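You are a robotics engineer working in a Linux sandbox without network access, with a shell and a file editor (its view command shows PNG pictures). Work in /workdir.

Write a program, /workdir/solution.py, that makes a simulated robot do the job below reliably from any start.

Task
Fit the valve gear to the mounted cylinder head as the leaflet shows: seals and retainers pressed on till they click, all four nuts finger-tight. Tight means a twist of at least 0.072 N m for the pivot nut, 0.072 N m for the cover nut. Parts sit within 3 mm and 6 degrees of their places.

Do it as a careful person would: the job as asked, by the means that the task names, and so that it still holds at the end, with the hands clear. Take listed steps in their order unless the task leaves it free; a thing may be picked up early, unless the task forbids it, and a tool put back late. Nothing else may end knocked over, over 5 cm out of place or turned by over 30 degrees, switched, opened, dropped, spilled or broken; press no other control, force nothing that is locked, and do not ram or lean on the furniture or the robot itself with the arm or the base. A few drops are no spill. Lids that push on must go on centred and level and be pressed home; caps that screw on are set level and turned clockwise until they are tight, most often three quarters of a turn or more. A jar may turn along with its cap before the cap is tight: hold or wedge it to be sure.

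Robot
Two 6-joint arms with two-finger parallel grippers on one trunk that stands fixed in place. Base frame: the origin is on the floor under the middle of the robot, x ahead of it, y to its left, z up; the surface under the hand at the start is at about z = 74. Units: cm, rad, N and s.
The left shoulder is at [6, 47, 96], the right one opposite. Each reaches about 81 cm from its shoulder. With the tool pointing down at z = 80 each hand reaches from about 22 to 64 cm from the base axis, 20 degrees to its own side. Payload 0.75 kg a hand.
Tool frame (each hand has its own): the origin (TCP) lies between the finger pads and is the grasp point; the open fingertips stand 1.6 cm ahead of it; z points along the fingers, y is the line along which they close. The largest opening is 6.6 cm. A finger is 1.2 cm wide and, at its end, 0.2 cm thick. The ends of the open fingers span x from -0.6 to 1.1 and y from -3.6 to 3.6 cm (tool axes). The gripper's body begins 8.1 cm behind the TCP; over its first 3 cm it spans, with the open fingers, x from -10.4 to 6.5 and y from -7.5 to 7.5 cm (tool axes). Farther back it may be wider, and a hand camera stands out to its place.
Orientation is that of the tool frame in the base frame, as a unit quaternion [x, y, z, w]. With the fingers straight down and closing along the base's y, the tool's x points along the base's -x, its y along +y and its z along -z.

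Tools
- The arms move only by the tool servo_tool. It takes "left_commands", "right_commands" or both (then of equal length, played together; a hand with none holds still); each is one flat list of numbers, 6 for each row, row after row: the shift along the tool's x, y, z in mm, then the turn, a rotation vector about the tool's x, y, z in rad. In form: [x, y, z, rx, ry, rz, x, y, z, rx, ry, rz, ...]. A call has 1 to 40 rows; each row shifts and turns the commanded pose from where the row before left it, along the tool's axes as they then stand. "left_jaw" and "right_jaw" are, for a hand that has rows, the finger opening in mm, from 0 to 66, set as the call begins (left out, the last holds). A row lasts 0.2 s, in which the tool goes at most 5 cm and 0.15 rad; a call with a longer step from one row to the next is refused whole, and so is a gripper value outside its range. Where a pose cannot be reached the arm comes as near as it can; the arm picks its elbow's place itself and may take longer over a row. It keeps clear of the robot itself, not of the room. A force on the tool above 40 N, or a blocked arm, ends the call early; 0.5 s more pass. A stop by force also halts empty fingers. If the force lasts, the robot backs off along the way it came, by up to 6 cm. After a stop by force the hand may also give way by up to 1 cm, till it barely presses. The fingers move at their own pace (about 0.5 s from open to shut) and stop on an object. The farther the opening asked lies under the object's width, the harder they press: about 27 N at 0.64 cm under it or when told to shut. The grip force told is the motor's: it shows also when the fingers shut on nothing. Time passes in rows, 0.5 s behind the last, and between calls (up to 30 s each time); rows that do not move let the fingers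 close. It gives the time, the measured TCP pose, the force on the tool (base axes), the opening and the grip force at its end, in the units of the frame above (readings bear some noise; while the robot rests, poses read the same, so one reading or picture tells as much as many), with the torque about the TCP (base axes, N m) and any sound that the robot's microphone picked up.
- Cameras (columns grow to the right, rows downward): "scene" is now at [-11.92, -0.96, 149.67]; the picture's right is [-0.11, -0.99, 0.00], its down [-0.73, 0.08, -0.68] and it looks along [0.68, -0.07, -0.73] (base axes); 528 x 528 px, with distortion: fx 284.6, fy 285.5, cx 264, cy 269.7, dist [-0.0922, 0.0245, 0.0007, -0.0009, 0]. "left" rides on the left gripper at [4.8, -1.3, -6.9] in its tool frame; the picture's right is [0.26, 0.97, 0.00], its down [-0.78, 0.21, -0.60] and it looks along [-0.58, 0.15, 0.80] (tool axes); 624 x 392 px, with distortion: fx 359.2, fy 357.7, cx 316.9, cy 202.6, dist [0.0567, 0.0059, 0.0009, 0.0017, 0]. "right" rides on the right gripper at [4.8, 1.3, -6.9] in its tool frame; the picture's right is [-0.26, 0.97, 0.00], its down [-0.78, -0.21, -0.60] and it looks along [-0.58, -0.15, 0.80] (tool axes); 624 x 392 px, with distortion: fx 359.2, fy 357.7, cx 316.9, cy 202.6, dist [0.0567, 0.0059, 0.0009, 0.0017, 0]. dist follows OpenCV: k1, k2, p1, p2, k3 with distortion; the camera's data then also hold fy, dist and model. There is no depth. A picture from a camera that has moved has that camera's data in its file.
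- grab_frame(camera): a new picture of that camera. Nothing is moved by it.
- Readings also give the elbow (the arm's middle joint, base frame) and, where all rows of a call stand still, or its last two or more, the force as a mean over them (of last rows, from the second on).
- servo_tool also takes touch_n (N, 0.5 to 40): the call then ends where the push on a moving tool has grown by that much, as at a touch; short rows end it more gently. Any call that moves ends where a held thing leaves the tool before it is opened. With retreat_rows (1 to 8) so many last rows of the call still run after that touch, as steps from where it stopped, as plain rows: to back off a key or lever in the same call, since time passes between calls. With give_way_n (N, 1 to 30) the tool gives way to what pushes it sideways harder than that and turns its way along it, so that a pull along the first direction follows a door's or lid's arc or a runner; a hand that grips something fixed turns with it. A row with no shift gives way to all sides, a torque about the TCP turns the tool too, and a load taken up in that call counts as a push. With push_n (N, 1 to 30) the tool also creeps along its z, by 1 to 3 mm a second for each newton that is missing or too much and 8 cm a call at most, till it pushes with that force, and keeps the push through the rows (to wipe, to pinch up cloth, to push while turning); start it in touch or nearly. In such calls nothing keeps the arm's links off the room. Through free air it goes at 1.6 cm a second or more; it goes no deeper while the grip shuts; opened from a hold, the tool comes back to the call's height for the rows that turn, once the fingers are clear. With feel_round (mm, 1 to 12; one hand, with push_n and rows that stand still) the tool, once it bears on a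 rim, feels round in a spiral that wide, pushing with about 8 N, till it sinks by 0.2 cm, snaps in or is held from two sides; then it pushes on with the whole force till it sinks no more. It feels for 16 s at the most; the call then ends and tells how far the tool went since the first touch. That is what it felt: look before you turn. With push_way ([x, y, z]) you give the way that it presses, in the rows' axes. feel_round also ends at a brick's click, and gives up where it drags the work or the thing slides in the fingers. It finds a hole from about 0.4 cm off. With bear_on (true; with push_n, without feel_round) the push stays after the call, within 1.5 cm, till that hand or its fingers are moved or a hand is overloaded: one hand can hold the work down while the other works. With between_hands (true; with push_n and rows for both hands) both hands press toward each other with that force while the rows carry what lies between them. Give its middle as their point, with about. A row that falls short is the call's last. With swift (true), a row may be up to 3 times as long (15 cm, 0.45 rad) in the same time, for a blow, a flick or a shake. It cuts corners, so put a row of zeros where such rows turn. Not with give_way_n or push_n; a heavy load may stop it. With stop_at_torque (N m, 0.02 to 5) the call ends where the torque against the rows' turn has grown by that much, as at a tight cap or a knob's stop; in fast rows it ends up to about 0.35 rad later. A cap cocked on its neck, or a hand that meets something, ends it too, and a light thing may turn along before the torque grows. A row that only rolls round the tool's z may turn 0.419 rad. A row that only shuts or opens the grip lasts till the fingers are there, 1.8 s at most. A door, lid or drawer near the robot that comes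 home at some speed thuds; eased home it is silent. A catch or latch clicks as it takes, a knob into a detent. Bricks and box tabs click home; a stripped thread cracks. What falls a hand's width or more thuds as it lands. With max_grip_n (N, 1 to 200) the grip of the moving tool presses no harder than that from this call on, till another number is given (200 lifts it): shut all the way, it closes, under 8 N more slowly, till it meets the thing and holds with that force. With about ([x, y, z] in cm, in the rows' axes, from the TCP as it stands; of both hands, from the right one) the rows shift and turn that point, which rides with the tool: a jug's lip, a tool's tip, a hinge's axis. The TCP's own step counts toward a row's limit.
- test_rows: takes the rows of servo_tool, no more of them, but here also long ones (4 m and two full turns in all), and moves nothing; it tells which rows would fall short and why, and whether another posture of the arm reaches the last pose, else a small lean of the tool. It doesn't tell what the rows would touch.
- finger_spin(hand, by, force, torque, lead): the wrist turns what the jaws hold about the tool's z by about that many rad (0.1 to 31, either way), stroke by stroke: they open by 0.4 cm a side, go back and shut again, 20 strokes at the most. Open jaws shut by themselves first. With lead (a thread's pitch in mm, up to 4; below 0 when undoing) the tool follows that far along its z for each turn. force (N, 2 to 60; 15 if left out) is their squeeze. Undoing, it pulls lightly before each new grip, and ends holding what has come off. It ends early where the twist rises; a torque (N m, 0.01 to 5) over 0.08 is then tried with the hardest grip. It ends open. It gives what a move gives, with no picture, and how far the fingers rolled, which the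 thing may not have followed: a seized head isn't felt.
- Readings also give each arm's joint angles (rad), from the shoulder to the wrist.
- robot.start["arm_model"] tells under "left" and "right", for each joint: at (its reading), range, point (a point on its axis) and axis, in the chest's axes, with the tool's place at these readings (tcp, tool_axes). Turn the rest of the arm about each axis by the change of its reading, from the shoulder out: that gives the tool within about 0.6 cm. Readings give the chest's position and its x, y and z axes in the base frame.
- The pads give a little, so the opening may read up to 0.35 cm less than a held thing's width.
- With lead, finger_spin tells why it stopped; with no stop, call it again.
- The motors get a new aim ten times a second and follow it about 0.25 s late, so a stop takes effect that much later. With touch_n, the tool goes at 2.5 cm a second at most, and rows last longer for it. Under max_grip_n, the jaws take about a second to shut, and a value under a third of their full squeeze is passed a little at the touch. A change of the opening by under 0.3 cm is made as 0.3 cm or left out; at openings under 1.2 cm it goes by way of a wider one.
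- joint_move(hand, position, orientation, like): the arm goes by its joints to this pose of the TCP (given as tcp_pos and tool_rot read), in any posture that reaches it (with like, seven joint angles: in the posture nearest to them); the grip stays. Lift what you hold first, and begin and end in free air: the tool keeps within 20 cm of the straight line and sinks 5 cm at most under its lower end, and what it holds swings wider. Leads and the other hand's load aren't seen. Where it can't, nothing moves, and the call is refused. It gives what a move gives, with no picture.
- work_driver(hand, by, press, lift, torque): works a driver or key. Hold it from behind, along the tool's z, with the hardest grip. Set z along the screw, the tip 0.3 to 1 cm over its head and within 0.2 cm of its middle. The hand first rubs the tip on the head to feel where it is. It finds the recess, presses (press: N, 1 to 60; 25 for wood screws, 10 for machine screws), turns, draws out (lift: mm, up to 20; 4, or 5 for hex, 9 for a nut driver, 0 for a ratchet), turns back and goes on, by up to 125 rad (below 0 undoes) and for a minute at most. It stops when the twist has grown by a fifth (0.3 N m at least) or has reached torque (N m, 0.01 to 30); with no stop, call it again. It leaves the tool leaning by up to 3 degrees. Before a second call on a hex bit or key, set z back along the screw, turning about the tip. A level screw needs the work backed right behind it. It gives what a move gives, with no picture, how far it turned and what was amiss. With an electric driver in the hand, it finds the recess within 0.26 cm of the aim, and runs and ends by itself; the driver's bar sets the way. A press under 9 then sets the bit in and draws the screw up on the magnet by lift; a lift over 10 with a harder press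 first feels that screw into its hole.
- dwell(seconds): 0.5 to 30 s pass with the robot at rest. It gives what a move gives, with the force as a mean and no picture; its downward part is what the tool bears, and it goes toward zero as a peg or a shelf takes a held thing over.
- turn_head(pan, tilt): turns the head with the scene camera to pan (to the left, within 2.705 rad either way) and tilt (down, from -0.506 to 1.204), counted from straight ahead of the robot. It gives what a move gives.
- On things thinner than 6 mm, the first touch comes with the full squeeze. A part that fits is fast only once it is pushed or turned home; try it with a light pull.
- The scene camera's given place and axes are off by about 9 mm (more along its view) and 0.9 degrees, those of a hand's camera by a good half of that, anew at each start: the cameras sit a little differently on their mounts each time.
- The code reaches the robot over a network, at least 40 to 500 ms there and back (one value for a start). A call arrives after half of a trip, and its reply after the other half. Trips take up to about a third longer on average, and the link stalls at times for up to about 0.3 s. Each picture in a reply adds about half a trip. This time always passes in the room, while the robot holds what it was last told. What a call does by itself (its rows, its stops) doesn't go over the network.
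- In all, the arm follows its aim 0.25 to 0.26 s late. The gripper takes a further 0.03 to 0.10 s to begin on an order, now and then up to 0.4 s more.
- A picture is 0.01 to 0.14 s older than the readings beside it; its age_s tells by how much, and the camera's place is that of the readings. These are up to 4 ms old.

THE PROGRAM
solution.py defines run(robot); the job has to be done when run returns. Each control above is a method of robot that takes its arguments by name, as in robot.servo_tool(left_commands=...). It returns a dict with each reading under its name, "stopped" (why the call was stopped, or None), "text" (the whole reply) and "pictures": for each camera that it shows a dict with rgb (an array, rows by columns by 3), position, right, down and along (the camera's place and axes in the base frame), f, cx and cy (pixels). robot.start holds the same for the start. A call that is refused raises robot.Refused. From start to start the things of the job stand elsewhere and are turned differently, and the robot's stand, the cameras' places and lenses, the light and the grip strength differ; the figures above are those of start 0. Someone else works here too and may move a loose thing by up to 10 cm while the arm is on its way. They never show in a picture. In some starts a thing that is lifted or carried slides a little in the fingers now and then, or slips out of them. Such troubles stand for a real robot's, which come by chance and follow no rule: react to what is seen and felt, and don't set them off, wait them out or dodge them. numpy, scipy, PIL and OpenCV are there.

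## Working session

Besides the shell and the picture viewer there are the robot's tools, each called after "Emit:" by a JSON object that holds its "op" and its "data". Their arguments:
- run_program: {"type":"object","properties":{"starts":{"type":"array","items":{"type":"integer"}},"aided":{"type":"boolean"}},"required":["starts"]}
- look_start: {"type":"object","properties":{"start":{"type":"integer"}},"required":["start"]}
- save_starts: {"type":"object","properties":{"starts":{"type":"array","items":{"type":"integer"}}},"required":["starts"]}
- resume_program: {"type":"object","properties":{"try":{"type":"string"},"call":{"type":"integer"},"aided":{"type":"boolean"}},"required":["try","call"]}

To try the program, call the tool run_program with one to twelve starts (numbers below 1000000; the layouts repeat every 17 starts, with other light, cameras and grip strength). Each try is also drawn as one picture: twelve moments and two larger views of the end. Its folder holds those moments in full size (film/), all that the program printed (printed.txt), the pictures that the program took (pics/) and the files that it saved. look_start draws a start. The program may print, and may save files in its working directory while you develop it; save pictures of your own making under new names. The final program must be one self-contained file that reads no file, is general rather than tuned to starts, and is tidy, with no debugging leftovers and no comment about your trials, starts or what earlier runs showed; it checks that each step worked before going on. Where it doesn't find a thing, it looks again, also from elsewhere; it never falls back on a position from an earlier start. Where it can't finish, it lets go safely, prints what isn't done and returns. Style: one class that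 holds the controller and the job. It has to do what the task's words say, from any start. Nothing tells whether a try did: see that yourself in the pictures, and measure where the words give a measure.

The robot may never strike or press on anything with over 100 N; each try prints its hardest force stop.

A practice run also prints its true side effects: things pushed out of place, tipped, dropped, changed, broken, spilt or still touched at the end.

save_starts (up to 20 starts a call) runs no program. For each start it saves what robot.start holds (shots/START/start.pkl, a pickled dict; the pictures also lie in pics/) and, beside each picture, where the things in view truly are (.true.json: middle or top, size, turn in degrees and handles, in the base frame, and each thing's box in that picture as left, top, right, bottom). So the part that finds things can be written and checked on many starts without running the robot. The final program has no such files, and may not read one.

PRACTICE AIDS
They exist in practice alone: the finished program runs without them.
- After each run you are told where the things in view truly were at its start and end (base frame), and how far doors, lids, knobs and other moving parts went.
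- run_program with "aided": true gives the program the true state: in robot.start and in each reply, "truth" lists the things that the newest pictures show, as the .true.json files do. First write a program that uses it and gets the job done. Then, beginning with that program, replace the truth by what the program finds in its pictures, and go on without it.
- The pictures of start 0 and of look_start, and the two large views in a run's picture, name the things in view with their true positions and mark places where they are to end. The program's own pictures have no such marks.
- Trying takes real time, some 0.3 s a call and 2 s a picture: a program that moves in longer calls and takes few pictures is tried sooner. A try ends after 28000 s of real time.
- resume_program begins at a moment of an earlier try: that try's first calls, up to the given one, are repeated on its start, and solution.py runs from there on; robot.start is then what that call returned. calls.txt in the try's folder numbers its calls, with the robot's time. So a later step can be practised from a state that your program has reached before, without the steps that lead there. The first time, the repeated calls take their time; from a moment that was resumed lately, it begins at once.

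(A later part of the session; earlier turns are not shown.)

```bash
cd /workdir && sed -n 145,202p src/h_act.py; cat src/e_drive.py
```

```text
        self.slide(arm, shifted(start, 1.5 * UP), speed=0.5, opening=None if arm.holds else 0.0, pause=4)
        self.slide(arm, shifted(start, 0.3 * UP), speed=0.3, free=False)
        self.settle(arm, start, 0.12, 0.1, inv(grip)[:3, 3], free=False)
        ran = self.slide(arm, shifted(start, push.shift), speed=0.3, free=False)
        end = shifted(self.tool(arm), -0.6 * unit(push.shift))
        thing.pose = shifted(thing.pose, (end - start)[:3, 3] * [1, 1, 0])
        self.lose(thing, thing.name == "spring" or has_toppled(thing))
        self.slide(arm, end, shifted(end, 3.5 * UP), speed=0.5, free=False)
        if not ran:
            self.shunned[arm.name, "push"] += 1
            raise Trouble(f"the hand met something while pushing the {thing.name}")
        self.seek(thing.name)

    # ------------------------------------------------------------------------- fitting

    @staticmethod
    def goal(arm, z, aside=(0, 0), yaw=0.0):
        """The tool's pose at which the held part stands over its seat at this height."""
        held = arm.holds
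        return held.frame @ shifted(held.seated, [*aside, z - held.seated[2, 3]]) @ pose(yaw=yaw) @ inv(held.place)

    @staticmethod
    def marks_of(arm):
        """The points of the held part that have to meet a stud or a hole."""
        return EARS if arm.holds.thing.name == "gasket" else np.zeros((1, 3))

    def height(self, arm, pick=max):
        """How high the held part is over its base; of the gasket, one ear is picked."""
        held = arm.holds
        return pick(apply(inv(held.frame) @ self.tool(arm) @ held.place, self.marks_of(arm))[:, 2])

    def is_past(self, arm, gate, depth, slack):
        """Whether the held part is so far under a height; a rod or the gasket must also be in line with its seat."""
        held, marks = arm.holds, self.marks_of(arm)
        offset = inv(held.frame @ held.seated) @ self.tool(arm) @ held.place
        along = (gate - self.height(arm)) * offset[:3, 2] * (held.thing.name == "rod")
        miss = np.linalg.norm((apply(offset, marks) + along - marks)[:, :2], axis=1).max()
        return self.height(arm) < gate - depth and (held.thing.name not in WATCHED or miss < (slack if held.checked else 0.7))

    @staticmethod
    def is_rolling(arm, angle):
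        """Whether the hand holds the gasket, and that has rolled in the fingers by more than this."""
        return arm.holds.thing.name == "gasket" and lean_of(arm.holds.place @ arm.holds.hold.place) > angle

    def post_watch(self, arm, goal):
        """Has the other hand's camera watch this hand on its way to a pose, if there is room for it."""
        post = self.plan_watch(arm, goal)
        if post is not None:
            self.swing(self.partner(arm), post, 6.6)

    def take_aim(self, arm):
        """Looks how the held part stands to its base, also with the other hand's camera if that is watching."""
        held, other = arm.holds, None if self.partner(arm).parked else self.watch(arm)
        view = self.look(arm)
        held.frame = self.pose_in(view, held.base)
        held.checked = bool(other) and self.cross_check(view, other)
        if not (view.shows_load or held.checked):
            raise Trouble(f"the {held.thing.name} does not show between the fingers")


# ----------------------------------------------------------------------------- the job

# A joint trails its command by bias + way * play + load * sag + way * |load| * drag (degrees, N m).
LAG = np.array([[0, 0.14, 0, 0], [0, 0.45, -0.13, 0.06], [0, 0.42, -0.05, 0], [0, 0.15, -0.6, 0], [0, 0.2, -0.3, 0],
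                [0, 0.12, 0, 0]]) * DEG
LAG_SPREAD = np.array([[0.1, 0.05, 0, 0], [0.4, 0.25, 0.04, 0.03], [0.3, 0.2, 0.06, 0.02], [0.15, 0.05, 0.3, 0],
                       [0.2, 0.08, 0.3, 0], [0.2, 0.05, 0, 0]]) * DEG
LAG_NOISE = np.array([0.06, 0.1, 0.13, 0.12, 0.13, 0.14]) * DEG
COMMAND_NOISE = np.repeat([0.07, 0.15 * DEG], 3)
GIVE = np.array([0.33, 0.33, 0.3, 0.6, 0.55, 1.0]) * DEG
SHOULDER = 12.9  # a shoulder lifts by a degree a row for each N m that its load stays below this

# What the readings miss: six joint offsets, three joints' bending, the base's place, the hand's seat.
ERROR_SPREAD = np.r_[np.array([1.2, 1.2, 1.5, 4, 4, 5, 0.05, 0.1, 0.3]) * DEG, [0.15] * 3, [0.08] * 3, [0.3 * DEG] * 3]
BENDING = [1, 2, 4]


class Trouble(Exception):
    """A step did not go as planned."""


SETBACKS = (Trouble, ValueError, LookupError, cv2.error)


class ValveGearJob:
    """Drives both arms by their cameras and fits the valve gear, part by part."""

    def __init__(self, robot):
        self.robot, self.reply, self.sounds = robot, robot.start, []
        self.forms = part_forms()
        self.clouds = {name: cloud_of(form) for name, form in self.forms.items()}
        self.shell = cloud_of(shape(fingers_form(6.6, True).solids[-4:]), 1.5)
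        self.things, self.sightings, self.seats, self.head = [], [], assembly(None), None
        self.shunned, self.tried = collections.Counter(), None
        self.lost_at, self.dropped, self.barren = None, set(), []
        self.arms = [self.new_arm(name, 18 * k) for k, name in enumerate(("left", "right"))]
        self.belief = np.diag(np.tile(ERROR_SPREAD, 2) ** 2)
        self.take_in(robot.start)

    def new_arm(self, name, first):
        start = self.robot.start
        links = links_of(start["arm_model"][name], np.array(start["chest position"]))
        mount = inv(self.read_pose(start, name)) @ view_of(start["pictures"][name]).read
        return Record(name=name, links=links, side=np.sign(links.shoulder[1]), mount=mount, error=np.zeros(18),
                      slots=np.arange(first, first + 18), lag=LAG.copy(), lag_cover=[np.diag(s ** 2) for s in LAG_SPREAD],
                      aim=None, command=None, way=np.zeros(6), synced=False, holds=None, parked=False, bench=np.array([150.0, 120.0, 84.0]))

    def partner(self, arm):
        return next(other for other in self.arms if other is not arm)

    # ------------------------------------------------------------------------ readings

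    @staticmethod
    def read_pose(reply, name):
        return pose(reply[name + "_tcp_pos"], axes=Rotation.from_quat(reply[name + "_tool_rot"]).as_matrix())

    def call(self, control, **arguments):
        try:
            reply = getattr(self.robot, control)(**arguments)
        except self.robot.Refused as refusal:
            raise Trouble(f"the robot refused a call ({refusal})") from refusal
        self.take_in(reply)
        return reply

    def take_in(self, reply):
        self.reply = reply
        self.sounds += [word for word in ("click", "snap", "thud", "crack") if word in reply["text"]]
        weights = np.repeat([100, 700], 3)
        for arm in self.arms:
            q = np.array(reply[arm.name + "_joint angles"])[JOINTS] * arm.links.signs
            miss = step_between(forward(arm.links, q), self.read_pose(reply, arm.name)) * weights
            rates = jacobian_of(arm.links, q) * weights[:, None]
            arm.q = q + np.linalg.solve(rates.T @ rates + np.eye(6) * 1500 ** 2, rates.T @ miss)
            arm.opening, arm.squeeze = reply[arm.name + "_grip_width"], reply[arm.name + "_finger_force"]
            arm.force = np.array(reply.get(arm.name + "_mean force", reply[arm.name + "_contact_force"]))

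    # ------------------------------------------------------------- where the hands truly are

    @staticmethod
    def joint_error(arm, q):
        error = arm.error[:6].copy()
        error[BENDING] += arm.error[6:9] * weight_on(arm.links, q)[BENDING]
        return error

    def tool(self, arm, q=None):
        q = arm.q if q is None else q
        place = shifted(forward(arm.links, q + self.joint_error(arm, q)), arm.error[9:12])
        return place @ nudged(np.eye(4), arm.error[12:])

    def joints_for(self, arm, tool):
        """The joint readings at which the tool truly has this pose, or None if there are none."""
        q = inverse(arm.links, shifted(tool @ inv(nudged(np.eye(4), arm.error[12:])), -arm.error[9:12]))
        if q is not None:
            q = wrap(q - self.joint_error(arm, q - arm.error[:6]))
            if np.all((q > arm.links.limits[:, 0] + 0.02) & (q < arm.links.limits[:, 1] - 0.02)) and q[2] > 0.33:
                return q
        return None

    def joints_near(self, arm, tool):
        """Like joints_for, but leans the tool a little about its fingertips where that brings it within reach."""
        tip = apply(tool, [0, 0, 1.6])
        for angle in np.arange(0, 7, 1.5) * DEG:
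            for axis in np.vstack([np.eye(3), -np.eye(3)]):
                swing = turn(axis * angle)
                q = self.joints_for(arm, pose(tip - swing @ tip, axes=swing) @ tool)
                if q is not None:
                    return q
        return None

    def error_rates(self, arm, q, point):
        """How a pose seen at this point moves with each of the arm's errors."""
        tool, points, axes = forward(arm.links, q + self.joint_error(arm, q), True)
        joints = np.vstack([np.cross(axes, point - points).T, axes.T])
        return np.c_[joints, (joints * weight_on(arm.links, q))[:, BENDING], np.eye(6)[:, :3],
                     carried_to(point, tool[:3, 3]) @ np.kron(np.eye(2), tool[:3, :3])]

    # ------------------------------------------------------------------------- motion

    @staticmethod
    def lag_terms(arm, q, way):
        load = weight_on(arm.links, q)
        return np.c_[np.ones(6), way, load, way * np.abs(load)]

    def lag_at(self, arm, q, way):
        return np.sum(arm.lag * self.lag_terms(arm, q, way), 1)

    def resting_aim(self, arm):
        """The joint commands under which the arm stays where it is."""
        return arm.q + self.lag_at(arm, arm.q, np.zeros(6))

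    @staticmethod
    def doubt_lag(arm):
        for cover, noise in zip(arm.lag_cover, LAG_NOISE):
            cover[0, 0] += (4 * noise) ** 2

    def learn_lag(self, arm, distance):
        """After a move through free air, updates how far each joint trails its command."""
        terms = self.lag_terms(arm, arm.q, arm.way)
        noise = LAG_NOISE ** 2 + np.linalg.pinv(jacobian_of(arm.links, arm.q)) ** 2 @ COMMAND_NOISE ** 2
        for j, cover in enumerate(arm.lag_cover):
            cover[0, 0] += (LAG_NOISE[j] * (0.2 + 0.04 * min(distance, 25))) ** 2
            if abs(arm.way[j]) > 0.95:
                gain = cover @ terms[j] / (terms[j] @ cover @ terms[j] + noise[j])
                arm.lag[j] += gain * np.clip(arm.aim[j] - arm.q[j] - arm.lag[j] @ terms[j], -1.5 * DEG, 1.5 * DEG)
                cover -= np.outer(gain, terms[j] @ cover)
        arm.lag[:, 1] = arm.lag[:, 1].clip(0.3 * LAG[:, 1], 2.5 * LAG[:, 1])

    def sync(self, arm, q=None):
        """Commands the arm by an absolute pose, so that its command is known exactly again."""
        q = self.resting_aim(arm) if q is None else q
        place, arm.synced = forward(arm.links, q), True
        self.call("joint_move", hand=arm.name, position=place[:3, 3].tolist(),
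                  orientation=Rotation.from_matrix(place[:3, :3]).as_quat().tolist(),
                  like=np.insert(q * arm.links.signs, 2, 0).tolist())
        arm.aim, arm.command = q, place

    def send(self, arm, aims, opening=None, **options):
        """Plays joint commands, a row each; tells whether they ran through."""
        rows = []
        for aim in aims:
            start, goal = arm.command, forward(arm.links, aim)
            step = step_between(start, goal)
            count = int(max(norm(step[:3]) / 4.8, norm(step[3:]) / 0.145)) + 1
            for k in range(count):
                rest = inv(arm.command) @ nudged(start, step * (k + 1) / count)
                shift, swing = np.round(rest[:3, 3], 2), np.round(turn_vector(rest), 3)
                rows.append([*shift * 10, *swing])
                arm.command = arm.command @ pose(shift, axes=turn(swing))
        if opening is not None:
            options[arm.name + "_jaw"] = float(np.clip(opening * 10, 0, 66))
        arm.aim, arm.parked = aims[-1], False
        for first in range(0, len(rows), 40):
            reply = self.call("servo_tool", **{arm.name + "_commands": np.ravel(rows[first:first + 40]).tolist()}, **options)
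            stopped = reply["stopped"] or "commanded pose" in reply["text"] or "out of reach" in reply["text"]
            if stopped:
                arm.aim, arm.synced = self.resting_aim(arm), False
                arm.command = forward(arm.links, arm.aim)
                self.doubt_lag(arm)
            if arm.holds and ("left the tool" in reply["text"] or arm.opening < 0.4 * arm.holds.hold.width):
                self.tried = None
                raise Trouble(f"the {arm.holds.thing.name} has left the fingers")
            if stopped:
                return False
        return True

    def glide(self, arm, path, speed=4.0, free=True, push=None, pause=0, **options):
        """Moves through joint waypoints, leading each joint by its lag; speed is in cm a row."""
        path = np.array([arm.q, *path])
        poses = [forward(arm.links, q) for q in path]
        steps = np.array([step_between(a, b) for a, b in zip(poses, poses[1:])])
        spare = SHOULDER - np.abs([weight_on(arm.links, q)[1] for q in path[1:]])
        spare -= 1.5 * bool(arm.holds and arm.holds.thing.name == "cover")
        lengths = np.max([np.linalg.norm(steps[:, :3], axis=1), np.linalg.norm(steps[:, 3:], axis=1) * 28,
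                          np.abs(np.diff(path, axis=0)).max(1) * 24,
                          -np.diff(path[:, 1]) / DEG / np.maximum(spare, 0.25) * speed], 0)
        marks = np.r_[0, np.cumsum(lengths + 1e-9)]
        count = int(marks[-1] / speed + (2.5 if marks[-1] > 2 * speed else 1.0))
        pace = np.minimum(np.minimum(np.arange(count) + 0.6, count - np.arange(count) - 0.4), 2)
        middle, edge = self.lag_at(arm, arm.q, np.zeros(6)), self.lag_at(arm, arm.q, np.ones(6))
        moving = np.ptp(path, axis=0) > 0.35 * LAG_NOISE
        way, last, aims = ((arm.aim - arm.q - middle) / (edge - middle)).clip(-1, 1), arm.q, []
        for mark in np.cumsum(pace) / pace.sum() * marks[-1]:
            q = np.array([np.interp(mark, marks, column) for column in path.T])
            way, last, lead = (way + (q - last) / (0.2 * LAG_NOISE)).clip(-1, 1) * moving, q, 0
            if push is not None:
                lead = GIVE * (jacobian_of(arm.links, q)[:3].T @ push) / 100
                way = (lead / (0.1 * DEG)).clip(-1, 1)
            aims.append(q + self.lag_at(arm, q, way) + lead)
        arm.way = way
        done = self.send(arm, [arm.aim] * pause + aims, **options)
        if free and push is None:
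            if not done:
                raise Trouble("the arm was stopped on its way")
            self.learn_lag(arm, marks[-1])
        return done

    def line(self, arm, goals, start=None):
        """Joint waypoints along straight lines through the tool poses, or None if they leave the reach."""
        here, path = self.tool(arm) if start is None else start, []
        for goal in goals:
            step = step_between(here, goal)
            count = int(max(norm(step[:3]) / 1.0, norm(step[3:]) / 0.1)) + 1
            path += [self.joints_near(arm, blend(here, goal, (k + 1) / count)) for k in range(count)]
            here = goal
        if any(q is None for q in path) or np.abs(np.diff([path[0], *path], axis=0)).max() > 0.8:
            return None
        return path

    def slide(self, arm, *goals, speed=1.5, **options):
        path = self.line(arm, goals)
        if path is None:
            raise Trouble("a pose is out of reach")
        return self.glide(arm, path, speed, **options)

    def wiggle(self, arm, goal, radius, loops):
        """Moves to a pose while the wrist draws small circles."""
        end, count = self.joints_near(arm, goal), 8 * loops
        if end is None:
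            raise Trouble("a pose is out of reach")
        path, angles = np.linspace(arm.q, end, count + 1)[1:], np.arange(1, count + 1) * math.pi / 4
        swing = radius / arm.links.hand * np.minimum(np.minimum(angles / 4, (angles[-1] - angles) / 2), 1)
        path[:, 3] += swing * np.sin(angles) / max(math.sin(end[4]), 0.4)
        path[:, 4] += swing * np.cos(angles)
        return self.glide(arm, path, max(radius, norm(step_between(self.tool(arm), goal)[:3]) / count), free=False)

    def settle(self, arm, goal, across, height, point=(0, 0, 1.4), turned=1.2 * DEG, tries=5, free=True):
        """Corrects the tool till a point that rides with it lies where the goal has it, asking less with each try."""
        lag, misses = arm.lag.copy(), []
        for count in range(tries + 1):
            here, slack = self.tool(arm), 1.25 ** count
            miss = apply(goal, point) - apply(here, point)
            misses.append(norm(miss))
            if count >= 3 and misses[-1] > max(0.8 * misses[0], 0.35):
                arm.lag = lag
                if free and misses[-1] > 0.55:
                    raise Trouble("something holds the hand back")
                return
            if count == tries or max(norm(miss[:2]) / across, abs(miss[2]) / height,
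                                     norm(step_between(here, goal)[3:]) / turned) < slack:
                return
            end = self.joints_near(arm, goal)
            if count and misses[-1] > 0.25 * slack and end is not None:
                arm.lag[:, 0] += 0.7 * (end - arm.q).clip(-1.5 * DEG, 1.5 * DEG)
                self.doubt_lag(arm)
            self.slide(arm, goal, speed=0.6, free=free)

    def grip(self, arm, opening, rows=3, **options):
        """Sets the fingers while the arm stays where it is."""
        aim, arm.way = self.resting_aim(arm) if arm.way.any() else arm.aim, np.zeros(6)
        return self.send(arm, [aim] * rows, opening, **options)

    def shut(self, arm, force):
        """Closes the fingers with this force, and waits till they stand still."""
        for _ in range(8):
            was = arm.opening
            self.grip(arm, 0, 4, max_grip_n=force)
            if was - arm.opening < 0.03:
                break
```

```bash
cd /workdir && cat src/g_plan.py
```

```text
    # ----------------------------------------------------------------------- planning

    def clearance(self, tool, opening, skip=None, load=None, limit=1.5):
        """How far the hand, and a (shape, pose in the hand) that it carries, keep from the things, table and trunk."""
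        gap = min(limit, apply(tool, self.shell)[:, 2].min() - TABLE - 0.6, trunk_gap(tool, opening))
        hand = fingers_form(round(min(opening, 6.6), 1), True)
        for form, place in [(hand, tool)] + ([(load[0], tool @ load[1])] if load else []):
            back, middle = inv(place), apply(place, form.centre)
            low = apply(place, form.corners)[:, 2].min()
            for thing in self.things:
                if thing is not skip and norm(middle_of(thing) - middle) < form.radius + thing.form.radius + limit:
                    cloud = self.clouds[thing.name]
                    cloud = cloud[cloud @ thing.pose[2, :3] > low - thing.pose[2, 3] - limit - 1]
                    gap = gap_to(form, apply(back @ thing.pose, cloud), gap)
        return gap

    def room(self, arm, tool, opening, limit=1.5):
        """The clearance of a hand with what it now holds."""
        held = arm.holds
        if not held:
            return self.clearance(tool, opening, limit=limit)
        low = apply(tool @ held.place, held.thing.form.corners)[:, 2].min() - TABLE
        return min(self.clearance(tool, arm.opening, held.thing, (held.thing.form, held.place), limit), low + 0.5)

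    def gap_between(self, arm, q, other_q=None):
        """How far an arm in this posture keeps from the other one, loads included."""
        sets = []
        for each, joints in ((arm, q), (self.partner(arm), self.partner(arm).q if other_q is None else other_q)):
            tool, points, _ = forward(each.links, joints + each.error[:6], True)
            loads = [[*apply(tool @ held.place, held.thing.form.centre), held.thing.form.radius] for held in [each.holds] if held]
            sets.append(np.vstack([balls_round(tool, points[2], points[3]), *loads]))
        mine, its = sets[0][:, None], sets[1]
        return (np.linalg.norm((mine - its)[..., :3], axis=2) - (mine + its)[..., 3]).min()

    def strain(self, arm, *tools):
        """How ill a pose, and those that follow it in one motion, suit the arm; infinite out of reach."""
        worst, last = 0.0, None
        for tool in tools:
            q = self.joints_for(arm, tool)
            if (q is None or q[2] < 0.42 or q[4] < 0.2 or abs(q[5]) > 2.98
                    or (last is not None and np.abs(q - last).max() > 1.6)
                    or (tool[0, 3] < 36 and trunk_gap(forward(arm.links, q), 3) < -0.3)):
                return math.inf
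            cost = (3 * (max(0.8 - q[2], 0) / 0.4) ** 2 + max(0.55 - q[4], 0) * 3 + max(abs(q[5]) - 2.8, 0) * 5
                    + 0.3 * abs(q[3]))
            worst, last = max(worst, cost if last is None else 0.6 * cost), q
        return worst

    @staticmethod
    def holds_of(name, higher=0.0):
        """All the ways to hold a part: the tool's pose in its frame, and the pose, maybe askew, in which it is taken."""
        holds, tilts = [], np.arange(0, 76 if name == "rod" else 51, 5) * DEG
        for (x, y, z, heading, width, cost), tilt, over in itertools.product(grips_of(name), tilts, (0, 1)):
            dip = 0.56 * math.sin(tilt)
            z = min(z, dip - 0.3) if name == "gasket" else max(z + higher, dip + (0.2 if name == "cover nut" else 0.1))
            slant = abs(tilt - 30 * DEG) if over else tilt + 30 * DEG
            deeper = pose(0.9 * math.sin(tilt) * (name == "rod") * UP)
            for skew in np.array([0, -15, 15, -30, 30] if x and name in ("plate", "cover") else [0]) * DEG:
                holds.append(Record(place=hand_pose([x, y, z], heading, tilt, over) @ deeper, width=width,
                                    take=hand_pose([x, y, z], heading + skew, tilt, over) @ deeper,
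                                    kind=(x, y, heading, over, round(tilt / (20 * DEG))),
                                    span=width / math.cos(skew) + 2.2 * abs(math.tan(skew)), slant=(slant / (30 * DEG)) ** 2,
                                    cost=cost + tilt + 4 * max(tilt - 35 * DEG, 0) + 7 * abs(skew)))
        return holds

    @staticmethod
    def turns_of(place, period):
        """The poses in which a thing of this symmetry looks as it does at the place."""
        step = period or 10 * DEG
        return [place @ pose(yaw=step * k) for k in range(round(2 * math.pi / step))]

    @staticmethod
    def dip_of(tool, opening):
        """By how much a pose has to be raised to keep the fingertips off the table."""
        return max(TABLE + 0.04 - apply(tool, fingers_form(round(opening, 1)).corners)[:, 2].min(), 0.0)

    @staticmethod
    def rise_of(thing):
        """How far a thing has to be lifted to come free."""
        if thing.seat:
            return max(TABLE + thing.seat.entry + 1.0 - thing.pose[2, 3], 1.8)
        return 4.0 if thing.base else 1.8

    def stand_off(self, arm, tool, skip):
        """A pose behind and above a grasp from which the camera sees the thing, or None."""
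        for back, up in ((5, 2), (4, 4), (6, 0.5), (2, 6), (3, 1.5), (1.5, 3.5)):
            place = shifted(tool, up * UP - back * tool[:3, 2])
            _, down, along = apply(inv(place @ arm.mount), apply(tool, [0, 0, 1.6]))
            if abs(down) < 0.44 * along and self.strain(arm, tool, place) < math.inf and all(
                    self.clearance(blend(shifted(tool, 1.2 * UP), place, share), 2.5 + share, skip) > 0.4 for share in (1, 0.5)):
                return place
        return None

    def reach_cost(self, arm, thing, place, grip, width, least=0.14):
        """The cost of taking or leaving a thing at this place, with the tool at the pose grip in its frame."""
        dip = self.dip_of(place @ grip, width)
        tool, things, gap = shifted(place @ grip, dip * UP), self.things, 1.5
        for up in (0, 1.2):
            gap = self.clearance(shifted(tool, up * UP), width + 0.9, thing, limit=gap)
            if gap < least or dip > (0.8 if thing.name == "gasket" else 0.4):
                return math.inf
        self.things = [Record(**{**vars(thing), "pose": place})]
        own = self.clearance(tool, width + 0.7, limit=0.3)
        self.things = things
        if own < least - 0.02 or self.stand_off(arm, tool, thing) is None:
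            return math.inf
        return 1.5 * max(1.2 - gap, 0) ** 2 + 3 * (0.3 - own) + 12 * dip

    def depth_for(self, place, grip, width, spot, thing=None):
        """How low the hand can take a part toward its seat, and the hand's least clearance on the way."""
        lowest, least, z, step = math.inf, 0.6, spot.entry + 1, 0.6
        while step > 0.1 and lowest > spot.leave:
            gap = self.clearance(shifted(place, (z - spot.place[2, 3]) * UP) @ grip, width + 0.4, thing, limit=0.6)
            if gap >= 0.14:
                lowest, least = z, min(least, gap)
            elif lowest == math.inf:
                break
            else:
                step /= 2
            z = max(lowest - step, spot.leave)
        return lowest, least

    def seat_cost(self, hold, place, spot, thing):
        lowest, least = self.depth_for(place, hold.place, hold.width, spot, thing)
        if lowest > max(min(spot.entry - 1.2, spot.gates[-1] - 0.4), spot.leave + 0.01):
            return math.inf
        for angle in (20, 40, 60) if "nut" in spot.name else ():
            turned = place @ pose(UP * (spot.leave - spot.place[2, 3]), -angle * DEG) @ hold.place
            least = min(least, self.clearance(turned, hold.width + 0.8, thing, limit=0.6))
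        return 0.6 * (lowest - spot.leave) + 2 * (0.6 - least) if least >= 0.14 else math.inf

    def choices(self, arm, grip, places, moves=(), rise=0.0):
        """Rows of (strain, pose), best first, for the places that the arm reaches, also after moves or a rise."""
        tools = np.array([move @ grip for move in (np.eye(4), *moves)])
        rows = [(self.strain(arm, *(place @ tools), *[shifted(place @ grip, rise * UP)] * bool(rise)), place) for place in places]
        return sorted([row for row in rows if row[0] < math.inf], key=lambda row: row[0])

    @staticmethod
    def cheapest(rows, extra):
        """The row of (cost, choice) that is best once a further, slowly reckoned cost is added."""
        best = (math.inf, None)
        for cost, choice in rows:
            if cost >= best[0] - 0.05:
                break
            best = min(best, (cost + extra(choice), choice), key=lambda row: row[0])
        return best

    @staticmethod
    def ranked(ways, rough, exact, count):
        """The best rows of (exact cost, way); a way's rough cost is no higher and quick to reckon."""
        rows = []
        for way in sorted(ways, key=rough):
            if rough(way) == math.inf or (len(rows) >= count and rough(way) > rows[count - 1][0]):
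                break
            rows = sorted(rows + [(exact(way), way)], key=lambda row: row[0])
        return [row for row in rows[:count] if row[0] < math.inf]

    def ways_for(self, thing, higher=0.0):
        """For each arm and hold, the poses of the thing in which the arm reaches it."""
        starts = self.turns_of(thing.pose, PERIOD[thing.name])
        if has_toppled(thing):
            starts += [start @ pose(2 * thing.form.centre, axes=turn([math.pi, 0, 0])) for start in starts]
        ways = [Record(arm=arm, hold=hold, take=None, taking=self.choices(arm, hold.take, starts, rise=self.rise_of(thing)))
                for arm in self.arms for hold in self.holds_of(thing.name, higher)]
        for way in ways:
            way.hold.cost += 1.5 * self.shunned[way.arm.name, way.hold.kind]
            way.rough_take = way.taking[0][0] + way.hold.cost if way.taking else math.inf
        return ways

    def take_cost(self, thing, way):
        way.take = way.take or self.cheapest(way.taking,
                                             lambda at: self.reach_cost(way.arm, thing, at, way.hold.take, way.hold.span))
        return way.take[0] + way.hold.cost

    def takers(self, thing, ways, count):
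        return self.ranked(ways, lambda way: way.rough_take, lambda way: self.take_cost(thing, way), count)

    def blindness(self, arm, name, hold):
        """A cost for a hold in which the camera sees a part badly: the rod's foot, the gasket's ears, the others' bores."""
        if name == "rocker" and (hold.kind[0] or abs(math.sin(hold.kind[2])) > 0.1):
            return math.inf
        if name not in ("gasket", "rod"):
            return hold.slant * (0.1 if name in ("cover", "pivot nut", "cover nut") else 0.6)
        view = Record(**{**vars(arm.view), "pose": hold.place @ arm.mount, "held": [(fingers_form(0.6), inv(arm.mount))]})
        if name == "rod":
            return 0.5 * max(4 - sees(view, np.outer(np.arange(8), UP), margin=0.05).sum(), 0)
        points = self.forms["gasket"].points[::6]
        beside = np.abs(apply(inv(hold.place), points[sees(view, points, margin=0.2)])[:, 1])
        return 2.0 * (not sees(view, EARS, margin=0.2).any()) + 4.0 * (np.sum(beside > 3) < 4)

    def plan_carry(self, thing, spot):
        """How to take a thing on toward its seat: straight there, or first to a better place or stance."""
        if has_toppled(thing) and thing.name != "rod":
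            return self.plan_righting(thing)
        ends, ways = self.turns_of(self.head.pose @ spot.place, spot.period), self.ways_for(thing)
        if not self.takers(thing, ways, 1):
            return None
        turns = [pose(UP, -angle * DEG) for angle in (30, 60) if "nut" in thing.name]
        for way in ways:
            way.fit, way.fitting = None, self.choices(way.arm, way.hold.place, ends, turns, spot.entry + 1.3 - spot.place[2, 3])
            way.blind = self.blindness(way.arm, thing.name, way.hold)
            way.rough_fit = way.fitting[0][0] + way.blind if way.fitting else math.inf

        def fit_cost(way):
            way.fit = way.fit or self.cheapest(way.fitting, lambda at: self.seat_cost(way.hold, at, spot, thing))
            return way.fit[0] + way.blind

        plan = None
        for cost, way in self.ranked(ways, lambda w: w.rough_take + w.rough_fit,
                                     lambda w: self.take_cost(thing, w) + fit_cost(w), 1):
            plan = Record(cost=cost, arm=way.arm, hold=way.hold, start=way.take[1], end=way.fit[1], final=True)
        if plan and (plan.cost < 4.5 or thing.name == "gasket"):
            return plan
        sides = [[way for way in ways if way.arm is arm] for arm in self.arms]
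        takers = [row for side in sides for row in self.takers(thing, side, 10)]
        fitters = [row for side in sides * bool(takers)
                   for row in self.ranked(side, lambda w: w.rough_fit + w.hold.cost, lambda w: fit_cost(w) + w.hold.cost, 7)]
        return self.plan_stop(thing, takers, fitters, plan) if fitters else plan

    def plan_stop(self, thing, takers, fitters, plan):
        """Improves on a plan, if it can, by setting the thing down where a better hold can take it over."""
        rows = []
        for turns in self.free_poses(thing):
            legs = [sorted([(cost + strain, (way, at)) for cost, way in ways
                            for strain, at in self.choices(way.arm, way.hold.place, turns)[:3]], key=lambda leg: leg[0])
                    for ways in (takers, fitters)]
            if all(legs):
                rows.append((legs[0][0][0] + legs[1][0][0] + 2.5, legs))
        for rough, legs in sorted(rows, key=lambda row: row[0])[:80]:
            if plan and rough > plan.cost - 0.3:
                break
            best = [self.cheapest(side[:6], lambda leg: self.reach_cost(leg[0].arm, thing, leg[1], leg[0].hold.place,
                                                                        leg[0].hold.width)) for side in legs]
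            cost = best[0][0] + best[1][0] + 2.5
            if cost < (plan.cost if plan else math.inf):
                way, end = best[0][1]
                plan = Record(cost=cost, arm=way.arm, hold=way.hold, start=way.take[1], end=end, final=False)
        return plan

    def footprints(self, thing):
        """Points on the bench that other things stand on or over."""
        points = np.vstack([apply(other.pose, self.clouds[other.name][::5]) for other in self.things if other is not thing])
        return points * [1, 1, 0] + (TABLE + 0.1) * UP

    def free_places(self, thing, count):
        """The roomiest places of the bench for a thing, not far from the middle of the arms' reach."""
        taken, rows, chosen = self.footprints(thing), [], []
        radius = np.linalg.norm(thing.form.corners[:, :2], axis=1).max()
        for x, y in itertools.product(np.arange(radius - 23, 10, 1.5), np.arange(radius - 38, 38 - radius, 2)):
            place = apply(self.head.pose, [x, y, 0]) * [1, 1, 0] + TABLE * UP
            room = np.linalg.norm(taken - place, axis=1).min() - 0.75 * radius
< truncated lines 253-279 >
...ht, or nearly."""
        rows, places = [], self.free_places(thing, 5)
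        for arm, (point, line, width), side, tilt, over in itertools.product(
                self.arms, pinches_of(thing.name), (1, -1), np.array([10, 20, 30, 35, 40, 45]) * DEG, (0, 1)):
            across = thing.pose[:3, :3] @ line
            axes = tool_axes(bearing(across) + side * math.pi / 2, tilt, over)
            tool = pose(apply(thing.pose, point) - 1.1 * axes[:, 2], axes=axes)
            tool = shifted(tool, self.dip_of(tool, width) * UP)
            grip, kind = inv(thing.pose) @ tool, (round(yaw_of(tool @ pose(axes=about_y(math.pi)))), over)
            left = max(self.slant_in_hand(thing, grip)[0] - 55 * DEG, 0)
            if abs(across[2]) < 0.25:
                cost = self.strain(arm, tool, shifted(tool, 1.8 * UP)) + tilt + 1.5 * self.shunned[arm.name, kind]
                hold = Record(place=grip, take=grip, width=width, span=width, kind=kind)
                rows.append((cost + (left / (30 * DEG)) ** 2, Record(arm=arm, hold=hold, start=thing.pose, end=None,
                                                                     final=False, left=left)))

        def further(plan):
            cost = self.reach_cost(plan.arm, thing, thing.pose, plan.hold.place, plan.hold.width)
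            if cost < math.inf:
                cost += self.plan_release(plan.arm, thing, plan.hold.place, plan.hold.width, places)[0]
            return cost - (plan.left / (30 * DEG)) ** 2

        cost, plan = self.cheapest(sorted(rows, key=lambda row: row[0]), further)
        return plan and Record(**vars(plan), cost=cost)

    @staticmethod
    def slant_in_hand(thing, grip):
        """By what angle, and about which of the tool's axes, a held part leans when the fingers point down."""
        top = grip[2, :3] * (-np.sign(grip[2, 2]) if thing.name in TWO_ENDED else 1)
        return math.acos(np.clip(-top[2], -1, 1)), unit(np.cross(-UP, top))

    def plan_release(self, arm, thing, grip, width, places):
        """The cost and the tool's pose for letting a part go low over the bench, as upright as the hand can hold it."""
        (slant, axis), rows = self.slant_in_hand(thing, grip), []
        for tilt in np.unique(np.minimum(np.arange(30, 66, 5) * DEG, slant)):
            tool = pose(axes=tool_axes(0, 0, 0) @ turn(-axis * tilt))
            part = apply(tool @ inv(grip), thing.form.corners)
            low = min(part[:, 2].min(), apply(tool, fingers_form(round(width + 1.2, 1)).corners)[:, 2].min(),
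                      apply(tool, self.shell)[:, 2].min() - 1.0) - 0.15
            tool, fall = shifted(tool, [*-part.mean(0)[:2], -low]), part[:, 2].min() - low
            for place, yaw in itertools.product(places * bool(fall < 1.3), np.arange(0, 360, 20) * DEG):
                at = pose(place, yaw) @ tool
                cost = self.strain(arm, at, shifted(at, -2.5 * at[:3, 2]), shifted(at, 2 * UP))
                cost += 0.3 * max(self.head.pose[0, 3] - 13 - place[0], 0)
                rows.append((cost + ((slant - tilt) / (30 * DEG)) ** 2 + 0.5 * fall, at))

        def crowding(at):
            gap = self.clearance(at, width + 1.2, thing, (thing.form, inv(grip)), 0.5)
            return 0.0 if gap >= 0.5 else math.inf

        return self.cheapest(sorted(rows, key=lambda row: row[0]), crowding)

    def within_reach(self, thing, spot, place):
        """Whether, when its turn comes, a hand can take a part from this place, and from a little beside it too."""
        things, earlier = self.things, self.seats[:self.seats.index(spot)]
        gone = {other.name for other in earlier} - {spot.name}
        self.things = [other for other in things if other is not thing and (other.seat or other.name not in gone)]
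        self.things += [self.new_thing(other.name, self.head.pose @ other.place) for other in earlier if not other.part]
        fine = all(self.plan_carry(self.new_thing(thing.name, shifted(place, 0.5 * way)), spot)
                   for way in (level(bearing((self.head.pose - place)[:2, 3])), level(0)))
        self.things = things
        return fine

    def pushers(self):
        """What can push a part: shut fingers, a rod in the hand, or one that is first taken from the stand."""
        out, foot = [], pose(0.25 * UP)
        for arm in self.arms:
            if arm.holds:
                load = (arm.holds.thing.form, arm.holds.place)
                out.append(Record(arm=arm, grip=foot @ inv(arm.holds.place), load=load, rod=None, cost=0.0))
            else:
                out += [Record(arm=arm, grip=hand_pose((0.2 + 0.56 * math.sin(tilt)) * UP, 0, tilt, over), load=None,
                               rod=None, cost=tilt + 0.5 * (1 - over))
                        for tilt in np.arange(0, 51, 10) * DEG for over in (0, 1)]
        for rod in [rod for rod in self.loose("rod") if rod.base and not any(arm.holds for arm in self.arms)]:
            out += [Record(arm=way.arm, grip=foot @ way.hold.place, load=(rod.form, inv(way.hold.place)), rod=rod,
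                           cost=cost + 2 + 0.5 * self.blindness(way.arm, "rod", way.hold), hold=way.hold, start=way.take[1])
                    for cost, way in self.takers(rod, self.ways_for(rod, 0.7), 44)]
        return out

    def plan_push(self, thing, pushers, way, length):
        """The cost and the means for pushing a part so far along this way."""
        middle = middle_of(thing) * [1, 1, 0] + TABLE * UP
        points = apply(thing.pose, self.clouds[thing.name]) - middle
        rear, rows = middle + way * (points @ way)[np.abs(points @ np.cross(way, UP)) < 0.6].min(), []
        for pusher in pushers:
            lead = 1.05 if pusher.load else 1.4
            shift = (length + lead - 0.4) * way
            for place in self.turns_of(pose(rear - lead * way), 10 * DEG):
                tool = place @ pusher.grip
                cost = self.strain(pusher.arm, tool, shifted(tool, shift), shifted(tool, 3.5 * UP))
                rows.append((pusher.cost + cost, Record(**vars(pusher), place=place, shift=shift)))

        def crowding(push):
            gap = 1.0
            for share, up in ((0, 0), (1, 0), (0.5, 0), (0, 2)):
                tool = shifted(push.place @ push.grip, share * push.shift + up * UP)
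                gap = self.clearance(tool, 0.6 if push.load else 0, thing if share else push.rod, push.load, gap)
                if gap < 0.3:
                    return math.inf
            return (5 + 20 * self.shunned[push.arm.name, "push"]) * (1 - gap) ** 2

        return self.cheapest(sorted(rows, key=lambda row: row[0]), crowding)

    def plan_shove(self, thing, spot):
        """The next push on the shortest free way to a place where a hand can take the part, or None."""
        others = np.vstack([apply(other.pose, self.clouds[other.name]) for other in self.things if other is not thing])
        pushers, ways = self.pushers(), [level(yaw_of(self.head.pose) + k * math.pi / 8) for k in range(16)]

        def gap(shift):
            return gap_to(thing.form, apply(inv(shifted(thing.pose, shift)), others), 0.6)

        least, front, best = gap(0 * UP) - 0.1, self.head.pose[0, 3] - 23 + thing.form.radius, (math.inf, None)
        for distance in np.arange(1.5, 16, 1.5):
            ways = [way for way in ways if gap(distance * way) > least and middle_of(thing)[0] + distance * way[0] > front]
            for way in ways:
                if 1.5 * distance + 1 < best[0] and self.within_reach(thing, spot, shifted(thing.pose, distance * way)):
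                    cost, push = self.plan_push(thing, pushers, way, min(distance + 0.5, 3.5))
                    self.note("  shove option", distance, round(bearing(way) / DEG), cost)
                    best = min(best, (cost + 1.5 * distance, push), key=lambda row: row[0])
                    ways = [other for other in ways if other is not way]
        return best[1]

    def plan_press(self, spot):
        """The arm and the tool's axes for pressing a part home; a way that was tried before counts as worse."""
        rows = []
        for arm, heading, tilt, over in itertools.product(self.arms, np.arange(0, 360, 15), np.arange(0, 41, 5), (0, 1)):
            axes = tool_axes(heading * DEG, tilt * DEG, over)
            tools = [pressing_pose(spot, self.head.pose, axes, z) for z in (spot.place[2, 3], spot.entry + 1.2)]
            turning = norm(step_between(self.tool(arm), tools[0])[3:])
            cost = self.strain(arm, *tools) + 2 * tilt * DEG + 0.2 * turning + 0.5 * arm.parked
            rows.append((cost + 0.6 * self.shunned[arm.name, heading // 60], (arm, heading, tools[0])))

        def crowding(choice):
            room = self.clearance(choice[2], PRESSED[spot.name][1] + 0.6, spot.part, limit=0.4)
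            return 6 * (0.4 - room) if room > 0.1 else math.inf

        _, choice = self.cheapest(sorted(rows, key=lambda row: row[0]), crowding)
        if choice is None:
            raise Trouble(f"no hand can press the {spot.name}")
        self.shunned[choice[0].name, choice[1] // 60] += 1
        self.note("PRESS", choice[0].name, choice[1], 180 - lean_of(choice[2]) / DEG)
        return choice[0], choice[2][:3, :3]

    def plan_strokes(self, spot, width):
        """The arm, the hand's tilt and the range of headings for turning a nut on its stud."""
        best = (math.inf, None)
        for arm, tilt, over in itertools.product(self.arms, np.arange(0, 51, 5) * DEG, (0, 1)):
            headings = bearing(self.head.pose[:3, 3] - arm.links.shoulder) + np.arange(120, -121, -10) * DEG
            tools = [stroke_pose(spot, self.head.pose, spot.place[2, 3], heading, tilt, over) for heading in headings]
            costs = np.array([max(self.strain(arm, shifted(tool, up * UP)) for up in (0, 1)) for tool in tools])
            if np.sum(costs < math.inf) < 7 or tilt + costs.min() > best[0]:
                continue
            for k in np.flatnonzero(costs < math.inf):
                room = self.clearance(tools[k], width + 0.9, spot.part, limit=0.5)
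                costs[k] += 8 * (0.5 - room) if room > 0 else math.inf
            for steps, extra in ((12, 0.0), (6, 1.0)):
                for k in range(len(headings) - steps):
                    cost = costs[k:k + steps + 1].max() + extra + tilt + 0.5 * over
                    if cost < best[0] and self.line(arm, tools[k:k + steps + 1], tools[k]):
                        best = (cost, Record(arm=arm, tilt=tilt, over=over, first=headings[k], last=headings[k + steps]))
        if best[1] is None:
            raise Trouble(f"no hand can turn the {spot.name}")
        return best[1]

    def plan_watch(self, arm, goal):
        """The other arm's posture from which its camera best shows what the working hand's leaves in doubt, or None."""
        held, other, tool = arm.holds, self.partner(arm), self.tool(arm)
        form, place, low = held.thing.form, tool @ held.place, self.joints_near(arm, goal)
        marks, others = apply(place, self.marks_of(arm)), [(thing.form, thing.pose) for thing in self.things]

        def told(eye, hands):
            view = Record(**{**vars(arm.view), "pose": eye, "held": [(hand, inv(eye) @ at) for hand, at in hands]})
            edge = outline(view, form, place, others)
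            weights = edge.weights * min(0.6, 60 / (edge.weights.sum() + 1e-9))
            return self.weight_of(view, edge.jacobian.T @ (edge.jacobian * weights[:, None]), place)

        known = np.diag(np.repeat([0.3, 2 * DEG], 3) ** -2.0) + 0.25 * told(tool @ arm.mount, [(fingers_form(0.6), tool)])
        rates, best = np.vstack([carried_to(mark, place[:3, 3])[:3] for mark in marks]), (math.inf, None)
        for mark, swerve, tilt, distance in itertools.product(marks, np.arange(-1.2, 1.3, 0.3), (-15, 0, 15, 30), (24, 30, 36, 43)):
            point = (mark + marks.mean(0)) / 2
            post = self.aim_at(other, point, distance, bearing(point - other.links.shoulder) + swerve, tilt * DEG, 0)
            q, strain = self.joints_for(other, post), self.strain(other, post)
            if strain < 3 and min(self.gap_between(other, q, at) for at in (arm.q, low)) > 4:
                info = known + told(post @ other.mount, [(fingers_form(6.6), post), (fingers_form(0.6, True), tool)])
                cost = math.sqrt(np.trace(rates @ np.linalg.solve(info, rates.T))) + 0.005 * strain
                if cost < best[0] and self.clearance(post, 6.6) >= 1.5:
                    best = (cost, q)
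        self.note("WATCH", math.sqrt(np.trace(rates @ np.linalg.solve(known, rates.T))), best[0])
        return best[1]

    def travel(self, arm, goal, opening=None):
        """Takes the hand to a pose through free air, over whatever stands between."""
        if not self.partner(arm).parked:
            self.park(self.partner(arm))
        end = None if goal is None else self.joints_near(arm, goal)
        if end is None:
            raise Trouble("a pose is out of reach")
        self.swing(arm, end, opening)

    def swing(self, arm, end, opening=None):
        held, width = arm.holds, max(arm.opening, opening or 0)

        def gap(q):
            return min(self.room(arm, self.tool(arm, q), width, 2.0), trunk_gap(forward(arm.links, q), width) + 0.5,
                       self.gap_between(arm, q))

        def raised(q, height):
            tool = self.tool(arm, q)
            rise = max(height - tool[2, 3], 0) / norm((tool[:3, 3] - arm.links.shoulder)[:2])
            return q - [0, min(rise, 0.5), 0, 0, -0.5 * min(rise, 0.5, arm.links.limits[4, 1] - 0.1 - q[4]), 0]

        far = norm(self.tool(arm, end)[:3, 3] - self.tool(arm)[:3, 3]) > 8 or np.abs(end - arm.q).max() > 0.5
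        hang = held.thing.form.radius if held else 0
        needs, best = (gap(arm.q), gap(end)), (-math.inf, None)
        for height in TABLE + np.array([9 + hang if far else 0, 13, 17, 21, 25, 30, 35]):
            path = [arm.q, raised(arm.q, height), raised(end, height), end]
            counts = [int(np.abs(b - a).max() / 0.03) + 1 for a, b in zip(path, path[1:])]
            samples = np.vstack([np.linspace(a, b, n + 1)[1:] for a, b, n in zip(path, path[1:], counts)])
            worst = math.inf
            for q in samples[np.random.default_rng(0).permutation(len(samples))]:
                need = min(1.5, *(0.7 * have + 12 * np.abs(q - at).max() for have, at in zip(needs, (arm.q, end))))
                worst = min(worst, gap(q) - need)
                if worst < min(best[0], 0):
                    break
            best = max(best, (worst, samples), key=lambda row: row[0])
            if worst >= 0:
                break
        if not arm.synced and needs[0] > 1.9:
            self.sync(arm)
        self.glide(arm, best[1], 4.0 if far else 2.0, opening=opening)

    def park(self, arm):
        self.swing(arm, self.joints_for(arm, pose([27, 44 * arm.side, 108], axes=tool_axes(0, 0, 0))))
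        arm.parked = True
```

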